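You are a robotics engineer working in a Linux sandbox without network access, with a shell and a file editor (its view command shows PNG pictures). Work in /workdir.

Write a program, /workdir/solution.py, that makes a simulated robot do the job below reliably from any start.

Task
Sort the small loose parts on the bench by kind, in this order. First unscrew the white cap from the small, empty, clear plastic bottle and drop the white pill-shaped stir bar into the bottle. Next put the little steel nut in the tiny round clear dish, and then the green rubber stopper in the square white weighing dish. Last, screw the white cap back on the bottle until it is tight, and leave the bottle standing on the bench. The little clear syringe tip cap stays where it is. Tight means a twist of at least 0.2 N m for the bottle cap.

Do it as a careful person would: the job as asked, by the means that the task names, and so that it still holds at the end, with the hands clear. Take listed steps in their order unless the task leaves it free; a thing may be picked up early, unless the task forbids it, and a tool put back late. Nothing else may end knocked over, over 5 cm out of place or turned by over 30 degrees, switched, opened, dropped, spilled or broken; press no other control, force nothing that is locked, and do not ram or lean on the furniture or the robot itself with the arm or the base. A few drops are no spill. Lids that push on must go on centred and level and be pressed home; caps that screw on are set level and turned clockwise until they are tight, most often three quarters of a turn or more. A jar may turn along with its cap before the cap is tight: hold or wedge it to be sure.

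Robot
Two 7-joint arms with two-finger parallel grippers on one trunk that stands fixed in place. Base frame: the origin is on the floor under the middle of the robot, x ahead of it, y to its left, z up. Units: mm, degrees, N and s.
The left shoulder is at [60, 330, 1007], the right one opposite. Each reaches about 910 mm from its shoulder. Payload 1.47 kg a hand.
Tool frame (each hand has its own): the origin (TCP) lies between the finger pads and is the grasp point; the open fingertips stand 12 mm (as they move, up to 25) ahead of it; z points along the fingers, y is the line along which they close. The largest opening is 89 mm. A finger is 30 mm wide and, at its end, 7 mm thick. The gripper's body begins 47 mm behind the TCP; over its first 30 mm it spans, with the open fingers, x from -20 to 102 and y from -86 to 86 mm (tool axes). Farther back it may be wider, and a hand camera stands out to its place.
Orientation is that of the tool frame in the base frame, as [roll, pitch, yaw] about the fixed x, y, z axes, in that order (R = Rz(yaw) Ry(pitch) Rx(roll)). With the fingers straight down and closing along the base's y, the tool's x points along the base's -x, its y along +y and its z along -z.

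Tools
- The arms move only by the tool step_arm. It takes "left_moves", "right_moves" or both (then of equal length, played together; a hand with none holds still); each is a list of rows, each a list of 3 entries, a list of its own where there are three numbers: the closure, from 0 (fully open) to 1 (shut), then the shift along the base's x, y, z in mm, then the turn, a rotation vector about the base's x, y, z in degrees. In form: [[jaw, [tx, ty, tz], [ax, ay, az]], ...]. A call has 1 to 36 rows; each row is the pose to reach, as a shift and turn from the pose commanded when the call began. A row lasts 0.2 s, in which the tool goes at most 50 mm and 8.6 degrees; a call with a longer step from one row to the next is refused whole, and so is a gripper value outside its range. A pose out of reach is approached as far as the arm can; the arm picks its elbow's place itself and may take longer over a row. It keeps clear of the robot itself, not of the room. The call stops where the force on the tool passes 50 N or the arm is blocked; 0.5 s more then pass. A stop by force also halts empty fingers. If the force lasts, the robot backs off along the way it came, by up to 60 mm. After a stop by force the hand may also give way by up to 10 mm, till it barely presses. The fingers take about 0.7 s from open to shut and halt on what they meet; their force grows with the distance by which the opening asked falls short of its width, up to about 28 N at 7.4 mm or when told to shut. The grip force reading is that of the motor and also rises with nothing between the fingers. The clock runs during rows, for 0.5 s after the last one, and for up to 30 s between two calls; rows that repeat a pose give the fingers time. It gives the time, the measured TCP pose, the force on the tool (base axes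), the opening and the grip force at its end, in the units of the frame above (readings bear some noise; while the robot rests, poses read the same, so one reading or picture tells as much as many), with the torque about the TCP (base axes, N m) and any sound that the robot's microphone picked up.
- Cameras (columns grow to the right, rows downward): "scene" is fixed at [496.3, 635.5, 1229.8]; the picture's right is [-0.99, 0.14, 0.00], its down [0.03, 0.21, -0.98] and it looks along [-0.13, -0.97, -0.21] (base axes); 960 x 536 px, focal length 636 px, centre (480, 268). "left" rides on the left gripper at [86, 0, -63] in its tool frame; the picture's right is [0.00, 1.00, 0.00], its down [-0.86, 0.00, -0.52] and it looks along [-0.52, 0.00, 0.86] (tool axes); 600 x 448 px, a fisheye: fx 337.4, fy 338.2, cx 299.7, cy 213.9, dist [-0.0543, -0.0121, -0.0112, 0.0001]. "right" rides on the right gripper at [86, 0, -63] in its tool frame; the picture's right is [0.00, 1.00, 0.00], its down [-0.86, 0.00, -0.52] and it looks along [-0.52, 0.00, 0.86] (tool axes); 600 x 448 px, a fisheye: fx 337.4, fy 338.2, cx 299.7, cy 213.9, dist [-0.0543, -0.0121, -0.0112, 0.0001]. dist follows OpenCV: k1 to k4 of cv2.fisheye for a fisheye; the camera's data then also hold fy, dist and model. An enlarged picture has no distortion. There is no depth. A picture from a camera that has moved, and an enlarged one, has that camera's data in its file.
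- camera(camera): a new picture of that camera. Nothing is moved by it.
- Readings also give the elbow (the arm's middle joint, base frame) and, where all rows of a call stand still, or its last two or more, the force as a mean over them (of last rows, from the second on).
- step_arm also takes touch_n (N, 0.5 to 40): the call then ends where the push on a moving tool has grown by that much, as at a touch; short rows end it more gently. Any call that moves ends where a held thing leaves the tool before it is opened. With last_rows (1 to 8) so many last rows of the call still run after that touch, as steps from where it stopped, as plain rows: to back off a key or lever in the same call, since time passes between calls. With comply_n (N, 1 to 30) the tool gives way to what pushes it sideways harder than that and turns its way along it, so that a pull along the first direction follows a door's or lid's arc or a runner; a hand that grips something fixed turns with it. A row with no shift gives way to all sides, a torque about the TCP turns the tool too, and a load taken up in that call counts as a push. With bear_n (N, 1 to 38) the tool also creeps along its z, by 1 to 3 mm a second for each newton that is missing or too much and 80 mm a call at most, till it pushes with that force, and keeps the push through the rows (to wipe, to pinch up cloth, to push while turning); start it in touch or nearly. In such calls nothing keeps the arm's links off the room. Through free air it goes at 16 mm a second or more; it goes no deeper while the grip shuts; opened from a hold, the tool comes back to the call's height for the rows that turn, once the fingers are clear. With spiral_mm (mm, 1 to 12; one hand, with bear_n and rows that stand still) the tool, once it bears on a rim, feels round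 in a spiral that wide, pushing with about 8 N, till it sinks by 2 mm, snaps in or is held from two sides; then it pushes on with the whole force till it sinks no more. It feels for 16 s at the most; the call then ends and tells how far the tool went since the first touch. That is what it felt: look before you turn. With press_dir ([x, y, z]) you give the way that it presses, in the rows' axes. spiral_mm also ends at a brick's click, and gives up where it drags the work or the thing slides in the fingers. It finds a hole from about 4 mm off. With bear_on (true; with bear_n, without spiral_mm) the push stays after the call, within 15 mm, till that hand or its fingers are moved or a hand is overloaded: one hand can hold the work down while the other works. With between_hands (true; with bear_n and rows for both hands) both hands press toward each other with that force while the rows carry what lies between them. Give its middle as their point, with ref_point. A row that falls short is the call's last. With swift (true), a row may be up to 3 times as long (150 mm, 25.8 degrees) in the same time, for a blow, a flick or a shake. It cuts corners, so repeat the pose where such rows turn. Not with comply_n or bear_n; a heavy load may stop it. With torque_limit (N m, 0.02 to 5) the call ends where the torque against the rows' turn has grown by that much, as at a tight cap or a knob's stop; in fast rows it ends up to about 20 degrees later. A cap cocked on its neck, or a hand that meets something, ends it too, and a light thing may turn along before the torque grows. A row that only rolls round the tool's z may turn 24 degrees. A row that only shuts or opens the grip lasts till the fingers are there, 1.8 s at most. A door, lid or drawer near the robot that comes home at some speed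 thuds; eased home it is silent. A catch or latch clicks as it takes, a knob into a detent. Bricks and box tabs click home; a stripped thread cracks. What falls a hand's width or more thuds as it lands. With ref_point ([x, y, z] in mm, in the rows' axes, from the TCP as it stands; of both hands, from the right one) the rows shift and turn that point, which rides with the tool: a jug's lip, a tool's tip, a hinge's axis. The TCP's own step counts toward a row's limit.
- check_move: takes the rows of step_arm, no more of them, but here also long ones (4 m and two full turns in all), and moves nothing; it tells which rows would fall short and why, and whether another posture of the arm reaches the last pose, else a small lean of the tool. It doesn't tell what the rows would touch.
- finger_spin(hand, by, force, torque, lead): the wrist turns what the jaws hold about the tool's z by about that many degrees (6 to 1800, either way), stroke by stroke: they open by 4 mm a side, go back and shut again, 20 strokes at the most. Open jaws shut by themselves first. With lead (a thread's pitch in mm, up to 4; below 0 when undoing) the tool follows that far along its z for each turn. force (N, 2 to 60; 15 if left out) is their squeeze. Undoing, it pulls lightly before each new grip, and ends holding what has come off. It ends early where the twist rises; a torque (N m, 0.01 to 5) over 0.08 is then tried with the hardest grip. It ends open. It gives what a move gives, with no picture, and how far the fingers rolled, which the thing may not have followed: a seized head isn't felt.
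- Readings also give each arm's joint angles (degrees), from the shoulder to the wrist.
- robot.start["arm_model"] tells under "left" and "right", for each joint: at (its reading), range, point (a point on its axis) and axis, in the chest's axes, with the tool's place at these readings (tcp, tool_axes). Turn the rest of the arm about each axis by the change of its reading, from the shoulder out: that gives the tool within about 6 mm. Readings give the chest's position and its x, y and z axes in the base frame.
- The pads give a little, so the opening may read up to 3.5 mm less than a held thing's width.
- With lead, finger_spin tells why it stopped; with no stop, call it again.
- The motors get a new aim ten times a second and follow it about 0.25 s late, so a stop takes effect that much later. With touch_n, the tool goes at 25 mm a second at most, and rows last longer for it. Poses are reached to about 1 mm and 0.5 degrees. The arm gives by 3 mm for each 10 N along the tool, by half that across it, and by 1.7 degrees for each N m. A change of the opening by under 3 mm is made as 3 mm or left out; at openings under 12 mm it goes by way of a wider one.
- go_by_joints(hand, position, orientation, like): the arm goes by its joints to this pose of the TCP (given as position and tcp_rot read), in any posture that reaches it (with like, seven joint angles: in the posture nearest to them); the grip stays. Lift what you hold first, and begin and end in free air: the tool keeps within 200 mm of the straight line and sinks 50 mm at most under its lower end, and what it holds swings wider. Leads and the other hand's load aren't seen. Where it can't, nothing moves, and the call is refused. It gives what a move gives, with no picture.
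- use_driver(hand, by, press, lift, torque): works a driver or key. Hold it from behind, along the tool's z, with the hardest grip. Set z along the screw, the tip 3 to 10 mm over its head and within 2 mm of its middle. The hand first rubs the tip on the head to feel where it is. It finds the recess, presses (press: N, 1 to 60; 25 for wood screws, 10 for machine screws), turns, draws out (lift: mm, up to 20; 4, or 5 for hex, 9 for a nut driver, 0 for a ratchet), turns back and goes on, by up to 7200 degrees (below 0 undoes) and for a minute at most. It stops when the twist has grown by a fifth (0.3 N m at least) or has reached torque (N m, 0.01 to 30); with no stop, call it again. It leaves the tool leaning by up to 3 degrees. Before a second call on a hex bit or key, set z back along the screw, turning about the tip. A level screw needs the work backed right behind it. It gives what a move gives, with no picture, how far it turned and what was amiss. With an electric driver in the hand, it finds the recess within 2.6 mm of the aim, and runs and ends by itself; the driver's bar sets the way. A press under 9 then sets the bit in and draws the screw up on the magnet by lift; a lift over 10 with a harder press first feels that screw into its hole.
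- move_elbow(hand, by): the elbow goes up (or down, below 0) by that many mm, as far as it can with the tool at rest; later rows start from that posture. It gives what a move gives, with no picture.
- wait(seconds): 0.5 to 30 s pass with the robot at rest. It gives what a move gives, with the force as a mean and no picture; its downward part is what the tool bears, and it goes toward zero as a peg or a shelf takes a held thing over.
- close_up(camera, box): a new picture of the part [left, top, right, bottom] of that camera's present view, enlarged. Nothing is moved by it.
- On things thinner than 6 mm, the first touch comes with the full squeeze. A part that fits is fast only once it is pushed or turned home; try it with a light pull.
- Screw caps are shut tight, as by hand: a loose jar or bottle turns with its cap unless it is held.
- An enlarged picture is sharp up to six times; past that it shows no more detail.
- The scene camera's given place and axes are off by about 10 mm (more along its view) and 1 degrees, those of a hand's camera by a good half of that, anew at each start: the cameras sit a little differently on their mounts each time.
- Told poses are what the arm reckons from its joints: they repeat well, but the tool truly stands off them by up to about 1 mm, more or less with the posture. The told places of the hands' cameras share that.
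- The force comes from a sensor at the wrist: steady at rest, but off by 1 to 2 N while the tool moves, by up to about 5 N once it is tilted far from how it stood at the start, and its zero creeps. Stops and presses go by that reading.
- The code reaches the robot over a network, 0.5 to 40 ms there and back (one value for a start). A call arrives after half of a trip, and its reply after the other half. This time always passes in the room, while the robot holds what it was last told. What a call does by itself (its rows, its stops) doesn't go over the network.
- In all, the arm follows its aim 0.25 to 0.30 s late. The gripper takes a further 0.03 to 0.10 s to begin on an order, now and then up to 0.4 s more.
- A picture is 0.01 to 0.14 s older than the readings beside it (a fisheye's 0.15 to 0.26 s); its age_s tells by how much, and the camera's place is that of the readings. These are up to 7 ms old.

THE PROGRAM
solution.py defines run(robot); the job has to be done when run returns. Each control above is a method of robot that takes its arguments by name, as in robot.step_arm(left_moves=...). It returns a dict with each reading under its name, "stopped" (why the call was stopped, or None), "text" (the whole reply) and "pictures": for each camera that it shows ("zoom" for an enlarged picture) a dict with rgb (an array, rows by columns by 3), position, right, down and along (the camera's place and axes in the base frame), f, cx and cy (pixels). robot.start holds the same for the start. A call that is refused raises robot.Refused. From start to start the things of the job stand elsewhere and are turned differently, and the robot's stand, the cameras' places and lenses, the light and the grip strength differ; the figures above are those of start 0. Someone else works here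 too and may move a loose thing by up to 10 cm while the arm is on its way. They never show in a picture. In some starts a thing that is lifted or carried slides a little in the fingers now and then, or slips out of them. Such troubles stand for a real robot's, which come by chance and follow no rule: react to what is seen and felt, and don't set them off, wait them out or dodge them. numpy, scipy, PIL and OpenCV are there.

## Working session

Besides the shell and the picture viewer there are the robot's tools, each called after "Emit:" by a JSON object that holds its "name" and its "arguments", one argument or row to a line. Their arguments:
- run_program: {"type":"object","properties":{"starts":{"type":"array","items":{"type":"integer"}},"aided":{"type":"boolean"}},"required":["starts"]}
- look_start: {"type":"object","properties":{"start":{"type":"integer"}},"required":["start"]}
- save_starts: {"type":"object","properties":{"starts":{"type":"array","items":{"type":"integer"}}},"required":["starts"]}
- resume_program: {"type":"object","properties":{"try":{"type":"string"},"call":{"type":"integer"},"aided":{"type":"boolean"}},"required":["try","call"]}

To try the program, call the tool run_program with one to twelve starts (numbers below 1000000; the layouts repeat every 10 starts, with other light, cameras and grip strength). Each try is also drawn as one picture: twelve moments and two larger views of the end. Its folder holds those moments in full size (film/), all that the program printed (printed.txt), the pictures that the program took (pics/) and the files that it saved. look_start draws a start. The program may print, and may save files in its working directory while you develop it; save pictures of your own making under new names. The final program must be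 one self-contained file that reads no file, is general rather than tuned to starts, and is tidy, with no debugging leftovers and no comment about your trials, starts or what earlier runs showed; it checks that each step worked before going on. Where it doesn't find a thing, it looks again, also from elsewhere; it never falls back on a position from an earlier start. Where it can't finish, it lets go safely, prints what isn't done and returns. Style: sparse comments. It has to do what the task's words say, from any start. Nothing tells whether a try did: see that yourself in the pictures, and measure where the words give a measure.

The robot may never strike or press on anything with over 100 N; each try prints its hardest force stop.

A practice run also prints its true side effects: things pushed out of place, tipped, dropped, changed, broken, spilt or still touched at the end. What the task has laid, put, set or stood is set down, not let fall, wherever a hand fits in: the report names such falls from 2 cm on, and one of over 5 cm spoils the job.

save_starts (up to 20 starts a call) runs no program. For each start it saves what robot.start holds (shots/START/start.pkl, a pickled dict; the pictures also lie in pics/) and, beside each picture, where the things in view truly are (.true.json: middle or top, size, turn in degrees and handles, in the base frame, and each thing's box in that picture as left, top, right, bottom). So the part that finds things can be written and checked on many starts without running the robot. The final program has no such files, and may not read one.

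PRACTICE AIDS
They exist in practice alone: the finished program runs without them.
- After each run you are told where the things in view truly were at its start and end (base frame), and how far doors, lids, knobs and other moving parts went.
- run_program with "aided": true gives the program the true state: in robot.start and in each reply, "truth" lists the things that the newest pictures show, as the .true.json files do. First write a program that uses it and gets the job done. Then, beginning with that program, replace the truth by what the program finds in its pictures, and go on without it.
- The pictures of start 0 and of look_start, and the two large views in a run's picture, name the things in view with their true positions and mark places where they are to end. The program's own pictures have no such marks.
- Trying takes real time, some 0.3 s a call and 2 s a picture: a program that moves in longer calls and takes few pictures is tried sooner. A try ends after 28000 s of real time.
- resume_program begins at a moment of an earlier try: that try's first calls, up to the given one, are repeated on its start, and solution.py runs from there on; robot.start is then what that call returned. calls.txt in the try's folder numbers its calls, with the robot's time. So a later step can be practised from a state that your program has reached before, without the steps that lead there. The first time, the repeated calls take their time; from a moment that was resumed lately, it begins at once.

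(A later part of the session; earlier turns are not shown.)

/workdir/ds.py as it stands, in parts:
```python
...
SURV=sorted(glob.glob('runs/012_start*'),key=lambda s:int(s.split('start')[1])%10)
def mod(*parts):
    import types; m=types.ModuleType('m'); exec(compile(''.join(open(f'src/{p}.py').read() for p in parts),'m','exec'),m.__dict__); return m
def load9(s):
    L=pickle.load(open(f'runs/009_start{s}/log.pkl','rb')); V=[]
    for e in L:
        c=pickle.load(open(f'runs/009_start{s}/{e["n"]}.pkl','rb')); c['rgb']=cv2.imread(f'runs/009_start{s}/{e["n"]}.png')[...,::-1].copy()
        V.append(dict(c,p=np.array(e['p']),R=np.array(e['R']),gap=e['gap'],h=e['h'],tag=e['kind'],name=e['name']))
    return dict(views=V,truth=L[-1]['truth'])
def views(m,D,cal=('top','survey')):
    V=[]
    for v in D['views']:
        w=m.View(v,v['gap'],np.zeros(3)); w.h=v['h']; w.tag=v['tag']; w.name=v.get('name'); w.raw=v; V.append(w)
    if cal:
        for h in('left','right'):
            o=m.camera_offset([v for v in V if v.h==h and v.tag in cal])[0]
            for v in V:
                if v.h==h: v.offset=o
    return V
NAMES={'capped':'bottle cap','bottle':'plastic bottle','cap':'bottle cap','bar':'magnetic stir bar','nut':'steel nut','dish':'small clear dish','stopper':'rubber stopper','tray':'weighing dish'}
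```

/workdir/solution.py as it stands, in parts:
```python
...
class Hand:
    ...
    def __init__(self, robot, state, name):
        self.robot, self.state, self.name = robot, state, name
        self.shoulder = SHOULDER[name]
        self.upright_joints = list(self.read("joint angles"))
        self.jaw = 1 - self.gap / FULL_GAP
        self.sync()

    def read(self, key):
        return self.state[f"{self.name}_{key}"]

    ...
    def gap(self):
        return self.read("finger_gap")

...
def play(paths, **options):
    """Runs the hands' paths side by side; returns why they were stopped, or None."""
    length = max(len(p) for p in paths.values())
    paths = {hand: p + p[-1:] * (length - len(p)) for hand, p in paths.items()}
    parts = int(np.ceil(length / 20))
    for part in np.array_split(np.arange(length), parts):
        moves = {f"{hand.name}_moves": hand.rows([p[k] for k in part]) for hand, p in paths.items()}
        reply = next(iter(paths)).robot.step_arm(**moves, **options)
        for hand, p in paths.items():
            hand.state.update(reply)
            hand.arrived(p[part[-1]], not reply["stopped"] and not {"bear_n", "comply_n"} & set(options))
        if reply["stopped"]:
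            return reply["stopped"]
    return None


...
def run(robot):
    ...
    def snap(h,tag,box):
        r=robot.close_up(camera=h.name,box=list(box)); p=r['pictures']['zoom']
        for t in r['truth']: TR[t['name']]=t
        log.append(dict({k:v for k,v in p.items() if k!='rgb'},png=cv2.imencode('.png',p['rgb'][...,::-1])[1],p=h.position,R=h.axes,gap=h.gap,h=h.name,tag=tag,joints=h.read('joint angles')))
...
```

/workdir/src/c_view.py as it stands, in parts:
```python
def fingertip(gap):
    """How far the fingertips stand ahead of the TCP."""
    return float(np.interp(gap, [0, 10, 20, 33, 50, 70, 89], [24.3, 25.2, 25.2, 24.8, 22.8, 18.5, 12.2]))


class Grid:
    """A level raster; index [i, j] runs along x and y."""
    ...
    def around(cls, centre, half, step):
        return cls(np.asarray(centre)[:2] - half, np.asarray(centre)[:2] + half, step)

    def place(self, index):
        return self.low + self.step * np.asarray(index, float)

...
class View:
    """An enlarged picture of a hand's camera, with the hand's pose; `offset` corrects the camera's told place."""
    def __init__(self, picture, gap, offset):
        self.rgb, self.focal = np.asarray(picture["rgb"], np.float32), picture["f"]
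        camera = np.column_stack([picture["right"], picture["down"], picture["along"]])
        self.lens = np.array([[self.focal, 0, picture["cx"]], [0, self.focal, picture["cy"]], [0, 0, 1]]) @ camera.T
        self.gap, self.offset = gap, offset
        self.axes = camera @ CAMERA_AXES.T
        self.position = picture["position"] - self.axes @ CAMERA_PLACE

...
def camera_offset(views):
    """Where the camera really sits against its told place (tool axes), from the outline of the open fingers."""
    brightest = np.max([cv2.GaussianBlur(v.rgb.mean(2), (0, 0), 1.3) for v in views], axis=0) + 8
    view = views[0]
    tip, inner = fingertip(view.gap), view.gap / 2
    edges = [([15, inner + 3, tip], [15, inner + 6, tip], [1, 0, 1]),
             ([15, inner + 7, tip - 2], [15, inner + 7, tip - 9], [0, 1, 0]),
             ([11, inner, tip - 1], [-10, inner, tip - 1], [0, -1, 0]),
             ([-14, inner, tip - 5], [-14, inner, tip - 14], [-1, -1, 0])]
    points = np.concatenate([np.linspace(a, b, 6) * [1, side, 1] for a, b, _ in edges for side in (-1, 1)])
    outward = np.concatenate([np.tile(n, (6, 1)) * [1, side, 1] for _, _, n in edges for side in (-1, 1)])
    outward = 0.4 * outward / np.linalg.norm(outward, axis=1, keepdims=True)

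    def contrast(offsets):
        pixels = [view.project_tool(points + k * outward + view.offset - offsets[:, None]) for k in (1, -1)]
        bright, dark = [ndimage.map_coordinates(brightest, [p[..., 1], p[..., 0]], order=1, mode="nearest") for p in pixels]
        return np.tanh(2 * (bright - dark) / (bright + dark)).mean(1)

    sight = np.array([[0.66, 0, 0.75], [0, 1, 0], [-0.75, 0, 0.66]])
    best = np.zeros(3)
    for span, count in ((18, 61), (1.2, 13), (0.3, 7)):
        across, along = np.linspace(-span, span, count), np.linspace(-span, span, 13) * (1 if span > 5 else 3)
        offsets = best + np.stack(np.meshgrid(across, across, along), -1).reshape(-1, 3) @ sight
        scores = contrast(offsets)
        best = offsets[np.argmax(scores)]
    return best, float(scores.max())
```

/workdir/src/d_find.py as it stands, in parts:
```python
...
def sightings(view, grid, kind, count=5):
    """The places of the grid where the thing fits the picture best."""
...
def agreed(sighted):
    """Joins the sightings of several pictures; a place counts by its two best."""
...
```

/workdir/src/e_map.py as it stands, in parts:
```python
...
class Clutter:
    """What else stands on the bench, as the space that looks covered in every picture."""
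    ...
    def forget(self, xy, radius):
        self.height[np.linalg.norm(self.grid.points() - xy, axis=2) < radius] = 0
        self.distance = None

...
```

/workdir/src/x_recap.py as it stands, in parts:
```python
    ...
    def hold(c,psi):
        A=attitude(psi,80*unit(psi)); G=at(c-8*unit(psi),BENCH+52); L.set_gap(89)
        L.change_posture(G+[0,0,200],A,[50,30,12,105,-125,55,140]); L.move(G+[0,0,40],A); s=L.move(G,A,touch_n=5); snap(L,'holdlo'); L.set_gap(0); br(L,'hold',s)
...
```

```bash
cd /workdir; cat > src/a_head.py <<'EOF'
"""Sorts the loose parts on the bench: stir bar into the bottle, nut and stopper into their dishes."""
from collections import namedtuple

import cv2
import numpy as np
from scipy import ndimage
from scipy.spatial.transform import Rotation

BENCH = 900.0
TRAVEL = 160.0  # fingertips over the bench between places
TIP = 25.0
FULL_GAP = 89.0
RIM = 109.0
WRIST_BACK, WRIST_REACH = 205.0, 690.0
CAMERA_PLACE = np.array([86.0, 0.0, -63.0])
CAMERA_AXES = np.column_stack([[0, 1, 0], [-0.8559, 0, -0.5171], [-0.5171, 0, 0.8559]])
UP = np.array([0.0, 0.0, 1.0])

Pose = namedtuple("Pose", "position axes")


class Retry(Exception):
    """A step went wrong and can be begun again."""


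class Failed(Exception):
    """The job cannot be finished."""


def unit(degrees):
    return np.array([np.cos(np.radians(degrees)), np.sin(np.radians(degrees))])


def bearing(v):
    return float(np.degrees(np.arctan2(v[1], v[0])))


def wrap(degrees, period=360.0):
    return (degrees + period / 2) % period - period / 2


def apart(a, b):
    return float(np.linalg.norm(np.asarray(a)[:2] - np.asarray(b)[:2]))


def at(xy, z):
    return np.array([xy[0], xy[1], z], float)


def turn(rotvec):
    return Rotation.from_rotvec(rotvec, degrees=True).as_matrix()


def attitude(azimuth, lean=(0.0, 0.0)):
    """Tool axes with the camera towards `azimuth` and the fingers swung from straight down by `lean` (degrees, in x and y)."""
    x = at(unit(azimuth), 0)
    return turn([lean[1], -lean[0], 0]) @ np.column_stack([x, np.cross(-UP, x), -UP])


def azimuth_and_lean(axes):
    z = axes[:, 2]
    lean = unit(bearing(z)) * np.degrees(np.arctan2(np.hypot(z[0], z[1]), -z[2]))
    return bearing(turn([-lean[1], lean[0], 0]) @ axes[:, 0]), lean


def raised(pose, by):
    return Pose(pose.position + by * UP, pose.axes)
EOF
cat > src/b_hand.py <<'EOF'


class Hand:
    """One arm with its camera, moved in absolute poses."""

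    def __init__(self, robot, state, name):
        self.robot, self.state, self.name = robot, state, name
        self.side = 1 if name == "left" else -1
        self.shoulder = np.array([60.0, 330.0 * self.side, 1007.0])
        self.home = Pose(np.array([380.0, 400, 1150] if name == "left" else [330.0, -500, 1180]), attitude(-90 * self.side))
        lens = robot.start["pictures"][name]
        self.focal, self.centre, self.size = lens["f"], np.array([lens["cx"], lens["cy"]]), np.array(lens["rgb"].shape[1::-1])
        self.camera_offset = np.zeros(3)
        self.jaw = 1 - self.gap / FULL_GAP
        self.load = None
        self.aim = self.pose

    def read(self, key):
        return self.state[f"{self.name}_{key}"]

    @property
    def pose(self):
        return Pose(np.array(self.read("position"), float), Rotation.from_euler("xyz", self.read("tcp_rot"), degrees=True).as_matrix())

    @property
    def azimuth(self):
        return azimuth_and_lean(self.aim.axes)[0]

    @property
    def tips(self):
        return self.aim.position + TIP * self.aim.axes[:, 2]

    @property
    def gap(self):
        return self.read("finger_gap")

    @property
    def twist(self):
        return self.read("torque")[2]

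    def outward(self, xy):
        return bearing(np.asarray(xy)[:2] - self.shoulder[:2])

    def reaches(self, pose, spare=0.0):
        return np.linalg.norm(pose.position - WRIST_BACK * pose.axes[:, 2] - self.shoulder) <= WRIST_REACH + spare

    def hover(self, xy, height, azimuth):
        """The fingertips over a place, leaning no more than the reach demands."""
        for lean in range(0, 62, 2):
            axes = attitude(azimuth, lean * unit(self.outward(xy)))
            pose = Pose(at(xy, BENCH + height) - TIP * axes[:, 2], axes)
            if self.reaches(pose):
                break
        return pose

    def path(self, *poses, step=45.0):
        """Straight moves through the poses; the wrist turns the way that keeps it off its stop."""
        start, (az0, lean0) = self.aim.position, azimuth_and_lean(self.aim.axes)
        wound = self.side * self.read("joint angles")[6]
        wound += wrap(az0 - self.outward(start) - wound)
        rows = []
        for end, axes in poses:
            az1, lean1 = azimuth_and_lean(axes)
            spin = wrap(az1 - az0)
            after = wound + spin - wrap(self.outward(end) - self.outward(start))
            if abs(spin) > 10:
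                spin, after = spin + wrap(after) - after, wrap(after)
            shift, swing = np.linalg.norm(end - start), np.linalg.norm(lean1 - lean0)
            rolls_only = shift < 0.01 and np.linalg.norm([lean0, lean1]) < 0.01
            n = int(np.ceil(max(1, shift / step, (abs(spin) + swing) / (20.0 if rolls_only else 8.2))))
            rows += [Pose(start + (end - start) * k, attitude(az0 + spin * k, lean0 + (lean1 - lean0) * k)) for k in np.arange(1, n + 1) / n]
            start, az0, lean0, wound = end, az1, lean1, after
        return rows

    def rows(self, poses):
        return [[float(self.jaw), (p - self.aim.position).tolist(), Rotation.from_matrix(r @ self.aim.axes.T).as_rotvec(degrees=True).tolist()]
                for p, r in poses]

    def feel(self, *poses, gap=None, step=45.0, settle=0, **options):
        """Moves; returns why it was stopped, or None."""
        if gap is not None:
            self.jaw = 1 - gap / FULL_GAP
        rows = self.path(*poses, step=step)
        return play({self: rows + rows[-1:] * settle}, **options)

    def move(self, *poses, settle=1, **options):
        if self.feel(*poses, settle=settle, **options):
            raise Retry(f"the {self.name} hand met something")
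        if np.linalg.norm(self.pose.position - poses[-1].position) > 6:
            raise Retry(f"the {self.name} hand fell short")

    def set_gap(self, gap):
        if gap:
            self.load = None
        self.feel(self.aim, gap=gap, settle=1)

    def change_posture(self, pose, like):
        orientation = Rotation.from_matrix(pose.axes).as_euler("xyz", degrees=True).tolist()
        self.state.update(self.robot.go_by_joints(hand=self.name, position=pose.position.tolist(), orientation=orientation, like=list(like)))
        self.aim = self.pose

    def picture(self, centre, half):
        half = min(half, self.size.min() / 2)
        centre = np.clip(centre, half, self.size - half)
        reply = self.robot.close_up(camera=self.name, box=[int(v) for v in (*(centre - half), *(centre + half))])
        return View(reply["pictures"]["zoom"], self.gap, self.camera_offset)

    def look(self, point, half):
        """An enlarged picture that shows `half` mm to each side of the point."""
        ray = CAMERA_AXES.T @ (self.aim.axes.T @ (point - self.aim.position) - CAMERA_PLACE - self.camera_offset)
        angle = np.arctan2(np.hypot(ray[0], ray[1]), ray[2])
        return self.picture(self.centre + self.focal * angle * unit(bearing(ray)), self.focal * np.arctan2(half, np.linalg.norm(ray)))


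def play(paths, **options):
    """Runs the hands' paths side by side; returns why they were stopped, or None."""
    length = max(len(p) for p in paths.values())
    paths = {hand: p + p[-1:] * (length - len(p)) for hand, p in paths.items()}
    for part in np.array_split(np.arange(length), int(np.ceil(length / 30))):
        moves = {f"{hand.name}_moves": hand.rows([p[k] for k in part]) for hand, p in paths.items()}
        reply = next(iter(paths)).robot.step_arm(**moves, **options)
        for hand, p in paths.items():
            hand.state.update(reply)
            as_asked = not reply["stopped"] and "bear_n" not in options and np.linalg.norm(p[part[-1]].position - hand.pose.position) < 4
            hand.aim = p[part[-1]] if as_asked else hand.pose
        for hand in paths:
            if hand.load and hand.gap < 0.6 * hand.load.width:
                raise Retry(f"the {hand.load.kind} slipped out")
        if reply["stopped"]:
            return reply["stopped"]
    return None
EOF
cat > src/f_plan.py <<'EOF'


def block(x, y, z):
    axes = [np.linspace(low, high, int((high - low) / 13) + 2) for low, high in (x, y, z)]
    return np.stack(np.meshgrid(*axes), -1).reshape(-1, 3)


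def hand_points(gap):
    """Points over the gripper, its camera and the wrist, in tool axes."""
    tip, inner, knuckle = fingertip(gap), gap / 2, np.interp(gap, [0, 33, 89], [60, 68, 88])
    finger = np.concatenate([block((-15, 15), (inner, inner + 7), (tip - 11, tip)), block((-15, 15), (inner, inner + 13), (tip - 40, tip - 11)),
                             block((-15, 15), (inner + 13, knuckle), (-50, -36))])
    wrist = [at(42 * unit(a), z) for a in range(0, 360, 40) for z in range(-280, -140, 25)]
    return np.concatenate([finger, finger * [1, -1, 1], block((-26, 36), (-51, 51), (-60, -47)), block((-26, 36), (-51, 51), (-140, -100)),
                           block((40, 114), (-13, 13), (-75, -62)), block((-59, -33), (-18, 18), (-117, -77)), wrist])


# Upright cylinders (radius, height) that each thing fills.
BULK = {"capped": [(31, 82), (17, 112)], "bottle": [(31, 82), (12, 109)], "cap": [(17, 21)], "bar": [(10, 8)], "nut": [(6, 5)],
        "dish": [(22, 7)], "stopper": [(16, 36)], "tray": [(48, 26)]}

# middle, tips: heights of the grasp point and the fingertips; offsets: where along the tool's x the thing may lie.
Grip = namedtuple("Grip", "middle tips opening widths offsets aligned")
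GRIPS = {
    ("bar", "upright"): Grip(4, 0, 24, (6, 10), (-11,), True),
    ("nut", "upright"): Grip(2.5, 0, 26, (8.5, 14), (0, -9, 9), False),
    ("stopper", "upright"): Grip(30, 21, 44, (20, 29), (0,), False),
    ("stopper", "inverted"): Grip(28, 19, 40, (12, 23), (0,), False),
    ("stopper", "lying"): Grip(12, 4, 44, (16, 29), (0,), True),
    ("cap", "upright"): Grip(14, 6, 50, (30, 35), (0,), False),
}

# middle, up, along: the thing's grasp point and axes in the tool frame; under: how far it reaches below that point.
Load = namedtuple("Load", "kind width middle up along under")
Plan = namedtuple("Plan", "cost pose")


class Bench:
    """What is believed to stand where, and the poses that keep clear of it."""

    def __init__(self):
        self.things, self.clutter, self.lane = {}, None, []

    def room(self, points, ignore=()):
        room = self.clutter.room(points)
        bulks = [(seen.xy, *b) for kind, seen in self.things.items() if kind not in ignore for b in BULK[kind]]
        for xy, radius, height in bulks + self.lane:
            beside = np.maximum(0, np.linalg.norm(points[..., :2] - xy, axis=-1) - radius)
            room = np.minimum(room, np.hypot(beside, np.maximum(0, points[..., 2] - BENCH - height)))
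        return room

    def crowding(self, pose, points, ignore):
        """0 for a pose with room to spare, over 1 for one that would touch something."""
        tight = np.maximum(0, 1 - self.room(pose.position + points @ pose.axes.T, ignore) / 22) ** 2
        return tight.max() + 0.03 * tight.sum()

    def best_pose(self, hand, point, floor, opening, holds, azimuths, ignore, price):
        """The roomiest pose in reach that has a tool point of `holds` over `point` and its fingertips `floor` over the bench."""
        outward, points = hand.outward(point), hand_points(opening)
        corners = np.array([[x, y * (opening / 2 + 7), TIP] for x in (-15, 15) for y in (-1, 1)])
        plans = []
        for azimuth in azimuths:
            if abs(wrap(azimuth - outward)) > 140:
                continue
            for direction in (outward, outward + wrap(azimuth - outward, 180)):
                for lean in range(0, 34, 2):
                    axes = attitude(azimuth, lean * unit(direction))
                    height = BENCH + floor - (corners @ axes[2]).min()
                    poses = [Pose(at(point - (axes @ hold(axes, height))[:2], height), axes) for hold in holds]
                    if hand.reaches(poses[0]):
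                        effort = 0.004 * lean + 0.0004 * abs(wrap(azimuth - hand.azimuth)) + 0.0006 * max(0, abs(wrap(azimuth - outward)) - 90)
                        plans += [Plan(self.crowding(p, points, ignore) + effort + 0.05 * max(0, axes[0, 0]) + price(p), p) for p in poses]
                        break
                if lean == 0:
                    break
        return min(plans, key=lambda plan: plan.cost, default=Plan(np.inf, None))

    def grasp(self, hand, kind, azimuths=None):
        seen = self.things[kind]
        grip = GRIPS[kind, seen.pose]
        middle = at(seen.xy, BENCH + grip.middle)
        holds = [lambda axes, height, x=x: [x, 0, (middle[2] - height - x * axes[2, 0]) / axes[2, 2]] for x in grip.offsets]

        def price(pose):
            x, _, depth = pose.axes.T @ (middle - pose.position)
            return 0.15 * max(0, depth - TIP + grip.middle - grip.tips) + 0.005 * abs(x - grip.offsets[0])

        if grip.aligned:
            azimuths = [a for a in (seen.turn, seen.turn + 180) if azimuths is None or abs(wrap(a - azimuths[0])) < 90]
        return self.best_pose(hand, seen.xy, grip.tips, grip.opening, holds, azimuths or range(0, 360, 10), [kind], price)

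    def release(self, hand, load, xy, floor, ignore, azimuths=None):
        def price(pose):
            return (0.03 if load.kind in ("cap", "stopper") else 0.003) * np.degrees(np.arccos(min(1, pose.axes[2] @ load.up)))

        return self.best_pose(hand, xy, floor, load.width + 14, [lambda *_: load.middle], azimuths or range(0, 360, 10), ignore, price)

    def free_spot(self, near, hands):
        """Bare bench close to `near` that the hands reach from straight above."""
        places = Grid([self.clutter.front + 50, -450], [750, 450], 10.0).points().reshape(-1, 2)
        for hand in hands:
            places = places[np.linalg.norm(places - hand.shoulder[:2], axis=1) < 640]
        low, high = (self.room(np.column_stack([places, np.full(len(places), BENCH + h)])) for h in (4, 70))
        cost = 4 * np.maximum(0, 62 - low) + 3 * np.maximum(0, 85 - high) + 0.5 * np.linalg.norm(places - near, axis=1)
        return places[np.argmin(cost)]

    def hold_poses(self, holder, turner, kind):
        """Poses for holding the bottle from the side, the roomiest first."""
        xy, points, plans = self.things[kind].xy, hand_points(FULL_GAP), []
        for swing in (*range(15, 61, 5), *range(-45, -14, 5)):
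            heading = holder.outward(xy) + swing
            if abs(wrap(heading - turner.outward(xy))) < 110:
                pose = hold_pose(xy, heading)
                plans.append(Plan(self.crowding(pose, points, [kind]) + 0.003 * abs(abs(swing) - 32) + 0.15 * (swing < 0), pose))
        return [plan.pose for plan in sorted(plans, key=lambda plan: plan.cost)]


def hold_pose(xy, heading):
    return Pose(at(xy - 8 * unit(heading), BENCH + 54), attitude(heading, 80 * unit(heading)))
EOF
cat > src/g_job.py <<'EOF'


# The least score at which a sighting counts, and the height to look at.
SURE = {"capped": (0.36, 100), "bottle": (0.33, 95), "cap": (0.36, 15), "bar": (0.44, 4), "nut": (0.38, 4), "dish": (0.38, 5),
        "tray": (0.54, 26), "stopper": (0.5, 20)}
# Fingertips' least height over the bench when letting go, the floor's height, and the radius that counts as inside.
TARGETS = {"dish": (8.5, 1, 17), "tray": (8, 4, 30), None: (1, 0, 0)}
HOLD_JOINTS = {True: (50, 30, 12, 105, -125, 55, 140), False: (30, 36, -12, 104, 140, 61, -150)}
UPRIGHT_JOINTS = (20, -15, 0, 105, 0, 90, -90)
CAP_GRIP = BENCH + 122
STROKE = 60
TIGHT = 0.33


class Job:
    def __init__(self, robot):
        self.robot, self.state = robot, dict(robot.start)
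        self.hands = self.left, self.right = [Hand(robot, self.state, name) for name in ("left", "right")]
        self.bench, self.leads = Bench(), {}
        self.things = self.bench.things
        self.heading = None  # of the left hand while it lies sideways for the bottle

    # Looking

    def survey(self, kinds, height=300, places=((520, 350), (555, 210), (520, 70))):
        """Both cameras look straight down on the bench, each from several places."""
        self.let_go_of_bottle()
        for hand in self.hands:
            self.park(hand)
        views = {hand: [] for hand in self.hands}
        for x, y in places:
            paths = {hand: hand.path(Pose(np.array([x, y - 420.0 * (hand is self.right), BENCH + height]), attitude(0, (25, 0)))) for hand in self.hands}
            play({hand: path + path[-1:] * 2 for hand, path in paths.items()})
            for hand in self.hands:
                views[hand].append(hand.picture(hand.centre - [0, 0.055 * hand.focal], 0.47 * hand.focal))
        if self.bench.clutter is None:
            for hand in self.hands:
                hand.camera_offset += camera_offset(views[hand])
        views = views[self.left] + views[self.right]
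        clutter = Clutter(views) if self.bench.clutter is None else None
        self.bench.clutter = clutter or self.bench.clutter
        for kind in kinds:
            self.leads[kind] = agreed([s for view in views for s in self.scan(view, kind, view.eye, 250, 0.7)])[:4]
            if self.leads[kind]:
                self.things[kind] = self.leads[kind].pop(0)
                if clutter and self.things[kind].score > SURE[kind][0] / 2:
                    clutter.forget(self.things[kind].xy, BULK[kind][0][0] * 1.3 + 10)

    def scan(self, view, kind, centre, half, step):
        grid = Grid.around(centre, half, 1.6 * step if kind == "tray" else step)
        return [s for s in sightings(view, grid, kind) if s.xy[0] > self.bench.clutter.front - 5]

    def sight(self, hand, kind, half, around=None):
        """Looks for the thing near where it should be; returns how far from there it is, or None."""
        expected = self.things[kind].xy if around is None else around
        least, height = SURE[kind]
        half += BULK[kind][0][0]
        view = hand.look(at(expected, BENCH + height), half)
        found = self.scan(view, kind, expected, half + 20, float(np.clip(half / 220, 0.3, 0.6)))
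        best = max(found, key=lambda s: s.score + 0.08 * (apart(s.xy, expected) < 8), default=None)
        if best is None or best.score + 0.08 * (apart(best.xy, expected) < 8) < least:
            return None
        self.things[kind] = best
        return apart(best.xy, expected)

    def search(self, hand, kind):
        """Looks from higher up and from other sides, then at the other likely places, then over the whole bench."""
        last = self.things.get(kind)
        if last:
            for swing in (0, 100, -100):
                if self.look_down(hand, kind, last.xy, swing, 330 if swing == 0 else 260, 190):
                    return
        for height, places in ((None, ()), (300, ((520, 350), (555, 210), (520, 70))),
                               (210, [(x, y) for x, ys in ((480, (440, 300, 160, 20)), (620, (20, 160, 300, 440))) for y in ys])):
            if height:
                self.things.pop(kind, None)
                self.survey([kind], height, places)
                self.leads[kind][:0] = [self.things[kind]] if kind in self.things else []
            while self.leads.get(kind):
                lead = self.things[kind] = self.leads[kind].pop(0)
                looker = hand if self.heading is not None else self.left if lead.xy[1] > 0 else self.right
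                if lead.score > 0.15 and self.look_down(looker, kind, lead.xy, 0, 240, 60):
                    return
        raise Failed(f"the {kind} is nowhere to be seen")

    def look_down(self, hand, kind, xy, swing, height, half):
        """Looks with the camera itself straight over the place."""
        azimuth = hand.outward(xy) + swing
        axes = attitude(azimuth, 25 * unit(azimuth))
        pose = Pose(at(xy, BENCH + height + (100 if kind in ("capped", "bottle") and height < 300 else 0)) - axes @ CAMERA_PLACE, axes)
        while not hand.reaches(pose):
            pose = Pose(pose.position - at(10 * unit(hand.outward(xy)), 0), axes)
        self.travel(hand, raised(pose, max(0, BENCH + TRAVEL + TIP - pose.position[2])))
        return self.sight(hand, kind, half, xy) is not None

    # Moving

    def rise(self, hand):
        return [hand.hover(hand.tips, TRAVEL, hand.azimuth)] if hand.tips[2] < BENCH + TRAVEL - 5 else []

    def park(self, hand):
        if apart(hand.aim.position, hand.home.position) > 5:
            hand.move(*self.rise(hand), *self.detour(hand, hand.home.position), hand.home, settle=0)

    def detour(self, hand, goal):
        """The right hand comes to a held bottle from the side, and leaves it so, to pass the left hand's camera."""
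        if self.heading is None or hand is self.left:
            return []
        bottle = self.left.aim.position[:2] + 8 * unit(self.heading)
        if (apart(hand.tips, bottle) < 40) == (apart(goal, bottle) < 40):
            return []
        return [hand.hover(bottle + 110 * unit(self.heading - 85), TRAVEL, self.heading + STROKE / 2)]

    def travel(self, hand, pose, **options):
        other = self.hands[hand is self.left]
        if hand is self.left:
            self.let_go_of_bottle()
        if not (other is self.left and self.heading is not None):
            self.park(other)
        hand.move(*self.rise(hand), *self.detour(hand, pose.position), pose, **options)

    def approach(self, hand, kind, plan, gap=None):
        """Comes down to just over the planned pose, looking twice on the way; returns that pose, corrected."""
        for _ in range(5):
            pose = plan(None).pose
            if pose is None:
                raise Retry(f"the {kind} is out of the {hand.name} hand's reach")
            azimuth = azimuth_and_lean(pose.axes)[0]
            self.travel(hand, hand.hover(self.things[kind].xy, TRAVEL, azimuth), gap=gap)
            moved = self.sight(hand, kind, 110)
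            if moved is None:
                self.search(hand, kind)
            elif moved < 12 and (pose := plan([azimuth]).pose):
                hand.move(raised(pose, 50), step=30)
                moved = self.sight(hand, kind, 30)
                if moved is not None and moved < 8 and (pose := plan([azimuth]).pose):
                    return pose
        raise Retry(f"no steady sight of the {kind}")

    def pick(self, hand, kind):
        pose = self.approach(hand, kind, lambda azimuths: self.bench.grasp(hand, kind, azimuths), GRIPS[kind, self.things[kind].pose].opening)
        seen = self.things[kind]
        grip = GRIPS[kind, seen.pose]
        hand.move(raised(pose, 30), gap=grip.opening, settle=0)
        if grip.tips:
            hand.move(pose, touch_n=3)
        else:
            hand.move(raised(pose, 10), step=10, settle=0)
            hand.feel(raised(pose, -4), touch_n=2)
            if hand.aim.position[2] > pose.position[2] + 3:
                raise Retry(f"the fingers landed on the {kind}")
            hand.move(raised(hand.aim, 0.7), settle=0)
        hand.set_gap(0)
        if not grip.widths[0] < hand.gap < grip.widths[1]:
            raise Retry(f"the fingers missed the {kind}")
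        position, axes = hand.aim
        middle = axes.T @ (at(seen.xy, BENCH + grip.middle) - position) * [1, 0, 1]
        hand.load = Load(kind, hand.gap, middle, axes[2], axes.T @ at(unit(seen.turn), 0), grip.middle)
        del self.things[kind]

    def set_down(self, hand, target, xy=None):
        """Lowers the load into a dish or onto the bench, and lets go."""
        load, (least, floor, _) = hand.load, TARGETS[target]
        tips = max(least, floor + load.under - (TIP - load.middle[2]))

        def plan(azimuths):
            return self.bench.release(hand, load, self.things[target].xy if target else xy, tips, [target], azimuths)

        if target:
            pose = self.approach(hand, target, plan)
        elif pose := plan(None).pose:
            self.travel(hand, hand.hover(xy, TRAVEL, azimuth_and_lean(pose.axes)[0]))
        else:
            raise Retry(f"no room for the {load.kind}")
        hand.move(raised(pose, 16), step=30, settle=0)
        hand.feel(raised(pose, -4 if tips > least else 0), touch_n=2)
        self.things[load.kind] = Sighting(1, (hand.aim.position + hand.aim.axes @ load.middle)[:2])
        hand.set_gap(max(load.width + 9, 20))
        hand.move(raised(hand.aim, 12), raised(hand.aim, 65), step=12)

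    def recover(self):
        """Opens and lifts the hands after a mishap, and notes where a lost load may lie."""
        for hand in self.hands:
            if hand.load and hand.gap > 0.6 * hand.load.width:
                continue
            if hand.load:
                self.things[hand.load.kind] = Sighting(0, hand.tips[:2])
            if hand is self.right or self.heading is None:
                hand.set_gap(max(hand.gap + 9, 20) if hand.gap < 75 else FULL_GAP)
                if self.rise(hand):
                    hand.feel(raised(hand.aim, 30), *self.rise(hand), step=25)

    def attempt(self, step, *args):
        for _ in range(6):
            try:
                return step(*args)
            except Retry as mishap:
                print(f"{mishap}; trying again")
                self.recover()
        raise Failed("too many tries")

    # The parts

    def carrier(self, kind, target):
        """The hand that holds the thing already, or else the one best placed to fetch it."""
        for hand in self.hands:
            if hand.load and hand.load.kind == kind:
                return hand
        if kind not in self.things:
            self.search(self.left, kind)

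        def cost(hand):
            return self.bench.grasp(hand, kind).cost + (5 if not self.serves(hand, target) else max(0, apart(self.things[target].xy, hand.shoulder) - 620) / 400)

        hand = min(self.hands, key=cost)
        self.pick(hand, kind)
        return hand

    def serves(self, hand, target):
        return apart(self.things[target].xy, hand.shoulder) < (830 if target == "bottle" else 780)

    def fetch(self, kind, target):
        """Returns a hand that holds the thing and reaches the target, handing it over by way of the bench if need be."""
        if target not in self.things:
            self.search(self.right, target)
        hand = self.carrier(kind, target)
        if not self.serves(hand, target):
            self.set_down(hand, None, self.bench.free_spot(hand.tips[:2], self.hands))
            hand = self.carrier(kind, target)
        return hand

    def put(self, kind, target):
        hand = self.fetch(kind, target)
        self.set_down(hand, target)
        if self.sight(hand, kind, 45) is None:
            self.search(hand, kind)
        if apart(self.things[kind].xy, self.things[target].xy) > TARGETS[target][2]:
            raise Retry(f"the {kind} is not in the {target}")

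    def drop_bar(self):
        hand = self.fetch("bar", "bottle")
        load = hand.load
        along = load.along * -np.sign(load.along[0])
        lean = np.clip(65 + np.degrees(np.arcsin(-along[2])), 45, 80)
        end = load.middle + 8 * along

        def over_neck(back, height):
            xy = self.things["bottle"].xy
            heading = hand.outward(xy)
            axes = attitude(heading, lean * unit(heading))
            return Pose(at(xy - back * unit(heading), BENCH + RIM + height) - axes @ end, axes)

        for _ in range(4):
            self.travel(hand, over_neck(65, 60))
            moved = self.sight(hand, "bottle", 45)
            if moved is None:
                self.search(hand, "bottle")
            elif moved < 12:
                break
        else:
            raise Retry("no steady sight of the bottle")
        hand.move(over_neck(0, 45), over_neck(0, 16))
        hand.move(over_neck(0, 0.5), touch_n=2)
        hand.set_gap(22)
        hand.move(raised(hand.aim, 50), settle=0)
        bottle = self.things["bottle"].xy
        if self.look_down(hand, "bar", bottle, 0, 260, 130) and apart(self.things["bar"].xy, bottle) > 33:
            raise Retry("the bar fell beside the bottle")
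        self.things.pop("bar", None)

    # The cap

    def hold_bottle(self, kind):
        """The left hand comes down beside the bottle, lying nearly flat, and grips its body."""
        left = self.left
        if self.heading is not None and self.bench.lane:
            return
        if kind not in self.things:
            self.search(self.right, kind)
        self.let_go_of_bottle()
        self.park(self.right)
        left.move(*self.rise(left), left.hover((left.tips[:2] + [400, 150]) / 2, 230, -60), gap=FULL_GAP, settle=0)
        for pose in self.bench.hold_poses(left, self.right, kind):
            heading = azimuth_and_lean(pose.axes)[0]
            try:
                left.change_posture(raised(pose, 190), HOLD_JOINTS[wrap(heading - left.outward(pose.position)) > 0])
                self.heading = heading
                break
            except self.robot.Refused:
                continue
        else:
            raise Failed("the left hand cannot get at the bottle")
        left.move(raised(pose, 110))
        moved = self.sight(left, kind, 40)
        if moved is None or moved > 12:
            self.let_go_of_bottle()
            if moved is None:
                self.search(self.right, kind)
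            raise Retry("the bottle has moved")
        xy = self.things[kind].xy
        pose = hold_pose(xy, heading)
        left.move(raised(pose, 95), settle=0)
        left.move(pose, touch_n=5)
        left.set_gap(0)
        if not 55 < left.gap < 64:
            raise Retry("the left hand missed the bottle")
        self.bench.lane = [(xy - back * unit(heading), radius, height)
                           for back, radius, height in ((40, 80, 75), (70, 30, 185), (110, 60, 120), (190, 55, 140), (270, 55, 160), (350, 60, 220))]

    def let_go_of_bottle(self):
        if self.heading is not None:
            self.park(self.right)
            self.left.set_gap(FULL_GAP)
            self.left.feel(Pose(at(self.left.aim.position, BENCH + 244), self.left.aim.axes), step=30)
            self.left.change_posture(Pose(np.array([400.0, 200, 1170]), attitude(-90)), UPRIGHT_JOINTS)
            self.heading, self.bench.lane = None, []

    def over_bottle(self, kind, azimuth, gap=None):
        """Brings the right hand over the held bottle; returns the bottle's axis."""
        self.travel(self.right, self.right.hover(self.things[kind].xy, TRAVEL + 15 * (kind == "bottle"), azimuth), gap=gap)
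        held = self.things[kind]
        moved = self.sight(self.right, kind, 12)
        if moved is None or moved > 7:
            self.things[kind] = held
        return self.things[kind].xy

    def regrip(self, xy, height, azimuth):
        right = self.right
        right.set_gap(44)
        right.move(Pose(at(xy, height), right.aim.axes), Pose(at(xy, height), attitude(azimuth)), settle=0)
        right.set_gap(0)
        if not 30 < right.gap < 35:
            raise Retry("the fingers missed the cap")

    def unscrew(self):
        right = self.right
        if "capped" in self.things or "bottle" not in self.things:
            self.hold_bottle("capped")
            first, last = self.heading - STROKE / 2, self.heading + STROKE / 2
            xy = self.over_bottle("capped", first, 48)
            right.move(Pose(at(xy, CAP_GRIP), attitude(first)), touch_n=4)
            for stroke in range(14):
                height = CAP_GRIP + 0.5 * min(stroke, 6)
                self.regrip(xy, height, first)
                right.move(Pose(at(xy, height + 0.5), attitude(last)), settle=0)
                if stroke >= 5 and stroke % 2:
                    if not right.feel(raised(right.aim, 24), touch_n=4) and right.gap > 30:
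                        break
            else:
                raise Failed("the cap does not come off")
            self.things["bottle"] = self.things.pop("capped")
            right.load = Load("cap", right.gap, np.array([0, 0, CAP_GRIP - BENCH - 105]), -UP, np.array([1.0, 0, 0]), 14)
        if right.load:
            self.set_down(right, None, self.bench.free_spot(self.things["bottle"].xy, [right]))
        self.let_go_of_bottle()

    def screw_on(self):
        right = self.right
        self.hold_bottle("bottle")
        first, last = self.heading + STROKE / 2, self.heading - STROKE / 2
        if not right.load:
            self.pick(right, "cap")
        seat = BENCH + 94.5 + right.load.under + right.load.middle[2]
        xy = self.over_bottle("bottle", first) - (attitude(first) @ right.load.middle)[:2]
        right.move(Pose(at(xy, seat + 26), attitude(first)), step=20)
        right.feel(Pose(at(xy, seat - 3), attitude(first)), touch_n=3)
        if right.aim.position[2] > seat + 9:
            right.feel(right.aim, settle=2, bear_n=6, spiral_mm=5)
        if right.aim.position[2] > seat + 9:
            raise Retry("the cap does not sit on the neck")
        xy, turned = right.aim.position[:2], 0
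        for _ in range(9):
            stopped = right.feel(Pose(right.aim.position, attitude(last)), bear_n=4, torque_limit=0.15)
            turned += wrap(first - right.azimuth)
            if stopped:
                break
            self.regrip(xy, CAP_GRIP + max(0, 2 - turned / 120), first)
        else:
            raise Retry("the thread does not take")
        self.regrip(xy, CAP_GRIP, first)
        slack = right.twist
        for _ in range(28):
            right.move(Pose(right.aim.position, attitude(right.azimuth - 2)))
            if right.twist - slack > TIGHT:
                break
        else:
            raise Retry("the cap does not get tight")
        right.set_gap(50)
        right.move(raised(right.aim, 30), settle=0)
        self.let_go_of_bottle()

    def run(self):
        play({hand: hand.path(Pose(np.array([380.0, 380.0 * hand.side, 1220]), hand.aim.axes), hand.home) for hand in self.hands})
        self.survey(["capped", "bar", "nut", "dish", "stopper", "tray"])
        self.attempt(self.unscrew)
        self.attempt(self.drop_bar)
        self.attempt(self.put, "nut", "dish")
        self.attempt(self.put, "stopper", "tray")
        self.attempt(self.screw_on)


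def run(robot):
    Job(robot).run()
EOF
python3 - <<'EOF'
s=open('/workdir/src/c_view.py').read()
s=s.replace("    return best, float(scores.max())","    return best")
open('/workdir/src/c_view.py','w').write(s)
s=open('/workdir/ds.py').read()
s=s.replace("v.tag in cal])[0]","v.tag in cal])")
open('/workdir/ds.py','w').write(s)
EOF
cat > src/z_debug.py <<'EOF'


# ---------- development only ----------
import pickle, time, traceback, functools
_LOG, _TXT, _TR, _CTX = [], [], {}, []
_N = {'capped':'bottle cap','bottle':'plastic bottle','cap':'bottle cap','bar':'magnetic stir bar','nut':'steel nut','dish':'small clear dish','stopper':'rubber stopper','tray':'weighing dish'}
class _Spy:
    def __init__(self, r): self._r, self.start, self.Refused, self.clock = r, r.start, r.Refused, 0; self.note(r.start)
    def note(self, rep):
        self.clock = rep.get('clock', self.clock)
        for t in rep.get('truth', []) or []:
            if t['name'] in _N.values() or t['name'] == 'syringe tip cap':
                o = _TR.get(t['name']); _TR[t['name']] = t
                if o and np.linalg.norm(np.subtract(o['centre'], t['centre'])) > 1.8: _TXT.append(f"        ~ {t['name']} {t['centre']} yaw {t['yaw']} tilt {t['tilt']}")
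    def __getattr__(self, n):
        def f(**k):
            rep = getattr(self._r, n)(**k)
            if n == 'close_up':
                p = rep['pictures']['zoom']
                _LOG.append(dict({a: b for a, b in p.items() if a != 'rgb'}, png=cv2.imencode('.png', p['rgb'][..., ::-1])[1], h=k['camera'], gap=self.state[k['camera'] + '_finger_gap'], tag=_CTX[-1] if _CTX else '', ctx='/'.join(_CTX), clock=self.clock))
            else:
                for h in ('left', 'right'):
                    if h + '_moves' in k or k.get('hand') == h:
                        az, ln = azimuth_and_lean(Rotation.from_euler('xyz', rep[h + '_tcp_rot'], degrees=True).as_matrix())
                        ex = [l for l in rep['text'].split('\n') if l and not l.startswith(('left', 'right', 'chest', 'clock', 'stopped'))]
                        _TXT.append(f"    {self.n} t{rep['clock']} {n[:2]} {h[0]} {rep[h+'_position']} az{az:.0f} ln{np.linalg.norm(ln):.0f} g{rep[h+'_finger_gap']} F{rep[h+'_wrist_force']} Tz{rep[h+'_torque'][2]} {({a:b for a,b in k.items() if 'moves' not in a} or '') if n=='step_arm' else ''} {(rep['stopped'] or '')[:130]} {ex or ''}")
            self.note(rep); self.n += 1
            if n == 'close_up': _LOG[-1]['truth'] = dict(_TR)
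            return rep
        return f
    n = 1
def _wrap(name):
    f = getattr(Job, name)
    @functools.wraps(f)
    def g(self, *a, **k):
        lab = name + '(' + ','.join(x.name[0] if isinstance(x, Hand) else x for x in a if isinstance(x, (str, Hand))) + ')'
        if name != 'sight': _TXT.append(lab)
        _CTX.append(name)
        try:
            if name == 'sight': exp = self.things[a[1]].xy if len(a) < 4 else a[3]
            r = f(self, *a, **k)
            if name == 'sight':
                s = self.things.get(a[1]); t = _TR.get(_N[a[1]]); _LOG[-1].update(name=a[1], half=a[2], exp=exp, res=r, seen=tuple(s) if s else None, off=a[0].camera_offset)
                _TXT.append(f"  #{len(_LOG)-1} {lab} half {a[2]} -> " + ('NONE' if r is None else f"moved {r:.1f} score {s.score:.2f} {s.xy.round(1)} {s.pose} turn {s.turn:.0f}" + (f" err {(s.xy - t['centre'][:2]).round(1)}" if t else '')))
            if name == 'survey':
                _TXT.append('  ' + ' '.join(f"{q}:{s.score:.2f}{s.xy.round()}/{self.leads[q][0].score if self.leads.get(q) else 0:.2f}" for q, s in self.things.items()) + f' front {self.bench.clutter.front} cam {self.left.camera_offset.round(1)} {self.right.camera_offset.round(1)}')
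            return r
        except Retry as e:
            if not getattr(e, 'seen', 0): e.seen = 1; _TXT.append(f'!!! {e}')
            raise
        finally: _CTX.pop()
    setattr(Job, name, g)
for _n in ('survey', 'sight', 'search', 'pick', 'set_down', 'put', 'drop_bar', 'hold_bottle', 'over_bottle', 'unscrew', 'screw_on', 'recover', 'right_cap', 'tighten'):
    if hasattr(Job, _n): _wrap(_n)
_init = Job.__init__
def _i(self, robot): _init(self, robot); robot.state = self.state
Job.__init__ = _i
_run = run
def run(robot):
    t0 = time.time()
    try: _run(_Spy(robot))
    except Exception as e: _TXT.append(traceback.format_exc()); print('EXC', repr(e)[:200])
    finally:
        _TXT.append(f'real {time.time()-t0:.0f}')
        open('trace.txt', 'w').write('\n'.join(_TXT) + '\n'); pickle.dump(dict(views=_LOG, truth=_TR), open('log.pkl', 'wb'))
EOF
cat > build.sh <<'EOF'
#!/bin/bash
cd /workdir; cat src/{a_head,b_hand,c_view,d_find,e_map,f_plan,g_job}.py > solution.py
[ "$1" = dev ] && cat src/z_debug.py >> solution.py
python3 -c "exec(open('solution.py').read())"; wc -l solution.py
EOF
chmod +x build.sh; ./build.sh dev
cat > t3.py <<'EOF'
# offline planner check on saved surveys
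from ds import *; import time,types
m=mod('a_head','b_hand','c_view','d_find','e_map','f_plan','g_job'); np.set_printoptions(precision=0,suppress=True)
S0=pickle.load(open('shots/0/start.pkl','rb'))
for D in [load9(s) for s in(10,13,24,59)]+[load(SURV[k]) for k in(1,8)]:
    J=m.Job(types.SimpleNamespace(start=S0)); B=J.bench
    B.clutter=m.Clutter([v for v in views(m,D) if v.tag in('top','survey','obl')])
    for k in('capped','bar','nut','dish','stopper','tray'):
        t=D['truth'][NAMES[k]]; B.things[k]=m.Sighting(1,np.array(t['centre'][:2]),t['yaw']); B.clutter.forget(B.things[k].xy,m.BULK[k][0][0]*1.3+10)
    t0=time.time(); p=B.hold_poses(J.left,J.right,'capped')[0]; print('hold',round(m.azimuth_and_lean(p.axes)[0]),round(B.crowding(p,m.hand_points(89),['capped']),2),'spot',B.free_spot(B.things['capped'].xy,[J.right]),B.things['capped'].xy,end=' ')
    for k in('bar','nut','stopper'):
        for h in J.hands:
            q=B.grasp(h,k)
            if q.pose: az,l=m.azimuth_and_lean(q.pose.axes); print(f'| {k} {h.name[0]} {q.cost:.2f} az{az:.0f} l{np.linalg.norm(l):.0f}',end=' ')
    print(round(time.time()-t0,1))
EOF
python3 t3.py
```

```text
1088 solution.py
hold -22 0.0 spot [ 564. -290.] [ 449. -271.] | bar l 0.33 az-4 l0 | bar r 0.33 az-4 l0 | nut l 0.05 az-100 l0 | nut r 0.08 az-100 l0 | stopper l 0.25 az-50 l4 | stopper r 0.03 az120 l0 0.3
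hold -13 0.0 spot [506. 100.] [480. -59.] | bar l 0.59 az-20 l0 | bar r 0.87 az-20 l14 | nut l 1.30 az0 l0 | stopper l 0.06 az80 l0 | stopper r 0.05 az80 l0 0.3
hold -15 0.0 spot [516. -50.] [ 548. -162.] | bar l 5.03 az-78 l12 | bar r 3.82 az102 l24 | nut l 0.11 az-160 l0 | nut r 0.18 az-70 l0 | stopper l 0.26 az110 l0 | stopper r 0.06 az120 l0 0.3
hold -27 0.0 spot [ 464. -140.] [ 434. -252.] | bar l 0.03 az-152 l0 | bar r 0.13 az28 l0 | nut l 2.55 az0 l0 | stopper l 0.02 az-130 l0 | stopper r 0.02 az130 l0 0.3
hold -69 0.0 spot [592. -60.] [ 591. -176.] | bar l 0.10 az-110 l0 | bar r 2.00 az70 l0 | nut l 1.17 az130 l0 | nut r 2.85 az30 l30 | stopper l 0.02 az-140 l0 | stopper r 0.03 az130 l0 0.3
hold -16 0.0 spot [510. -10.] [ 494. -125.] | bar l 0.12 az-12 l0 | bar r 0.02 az168 l0 | nut l 1.51 az120 l0 | stopper l 0.41 az-60 l8 | stopper r 0.03 az120 l0 0.3
```

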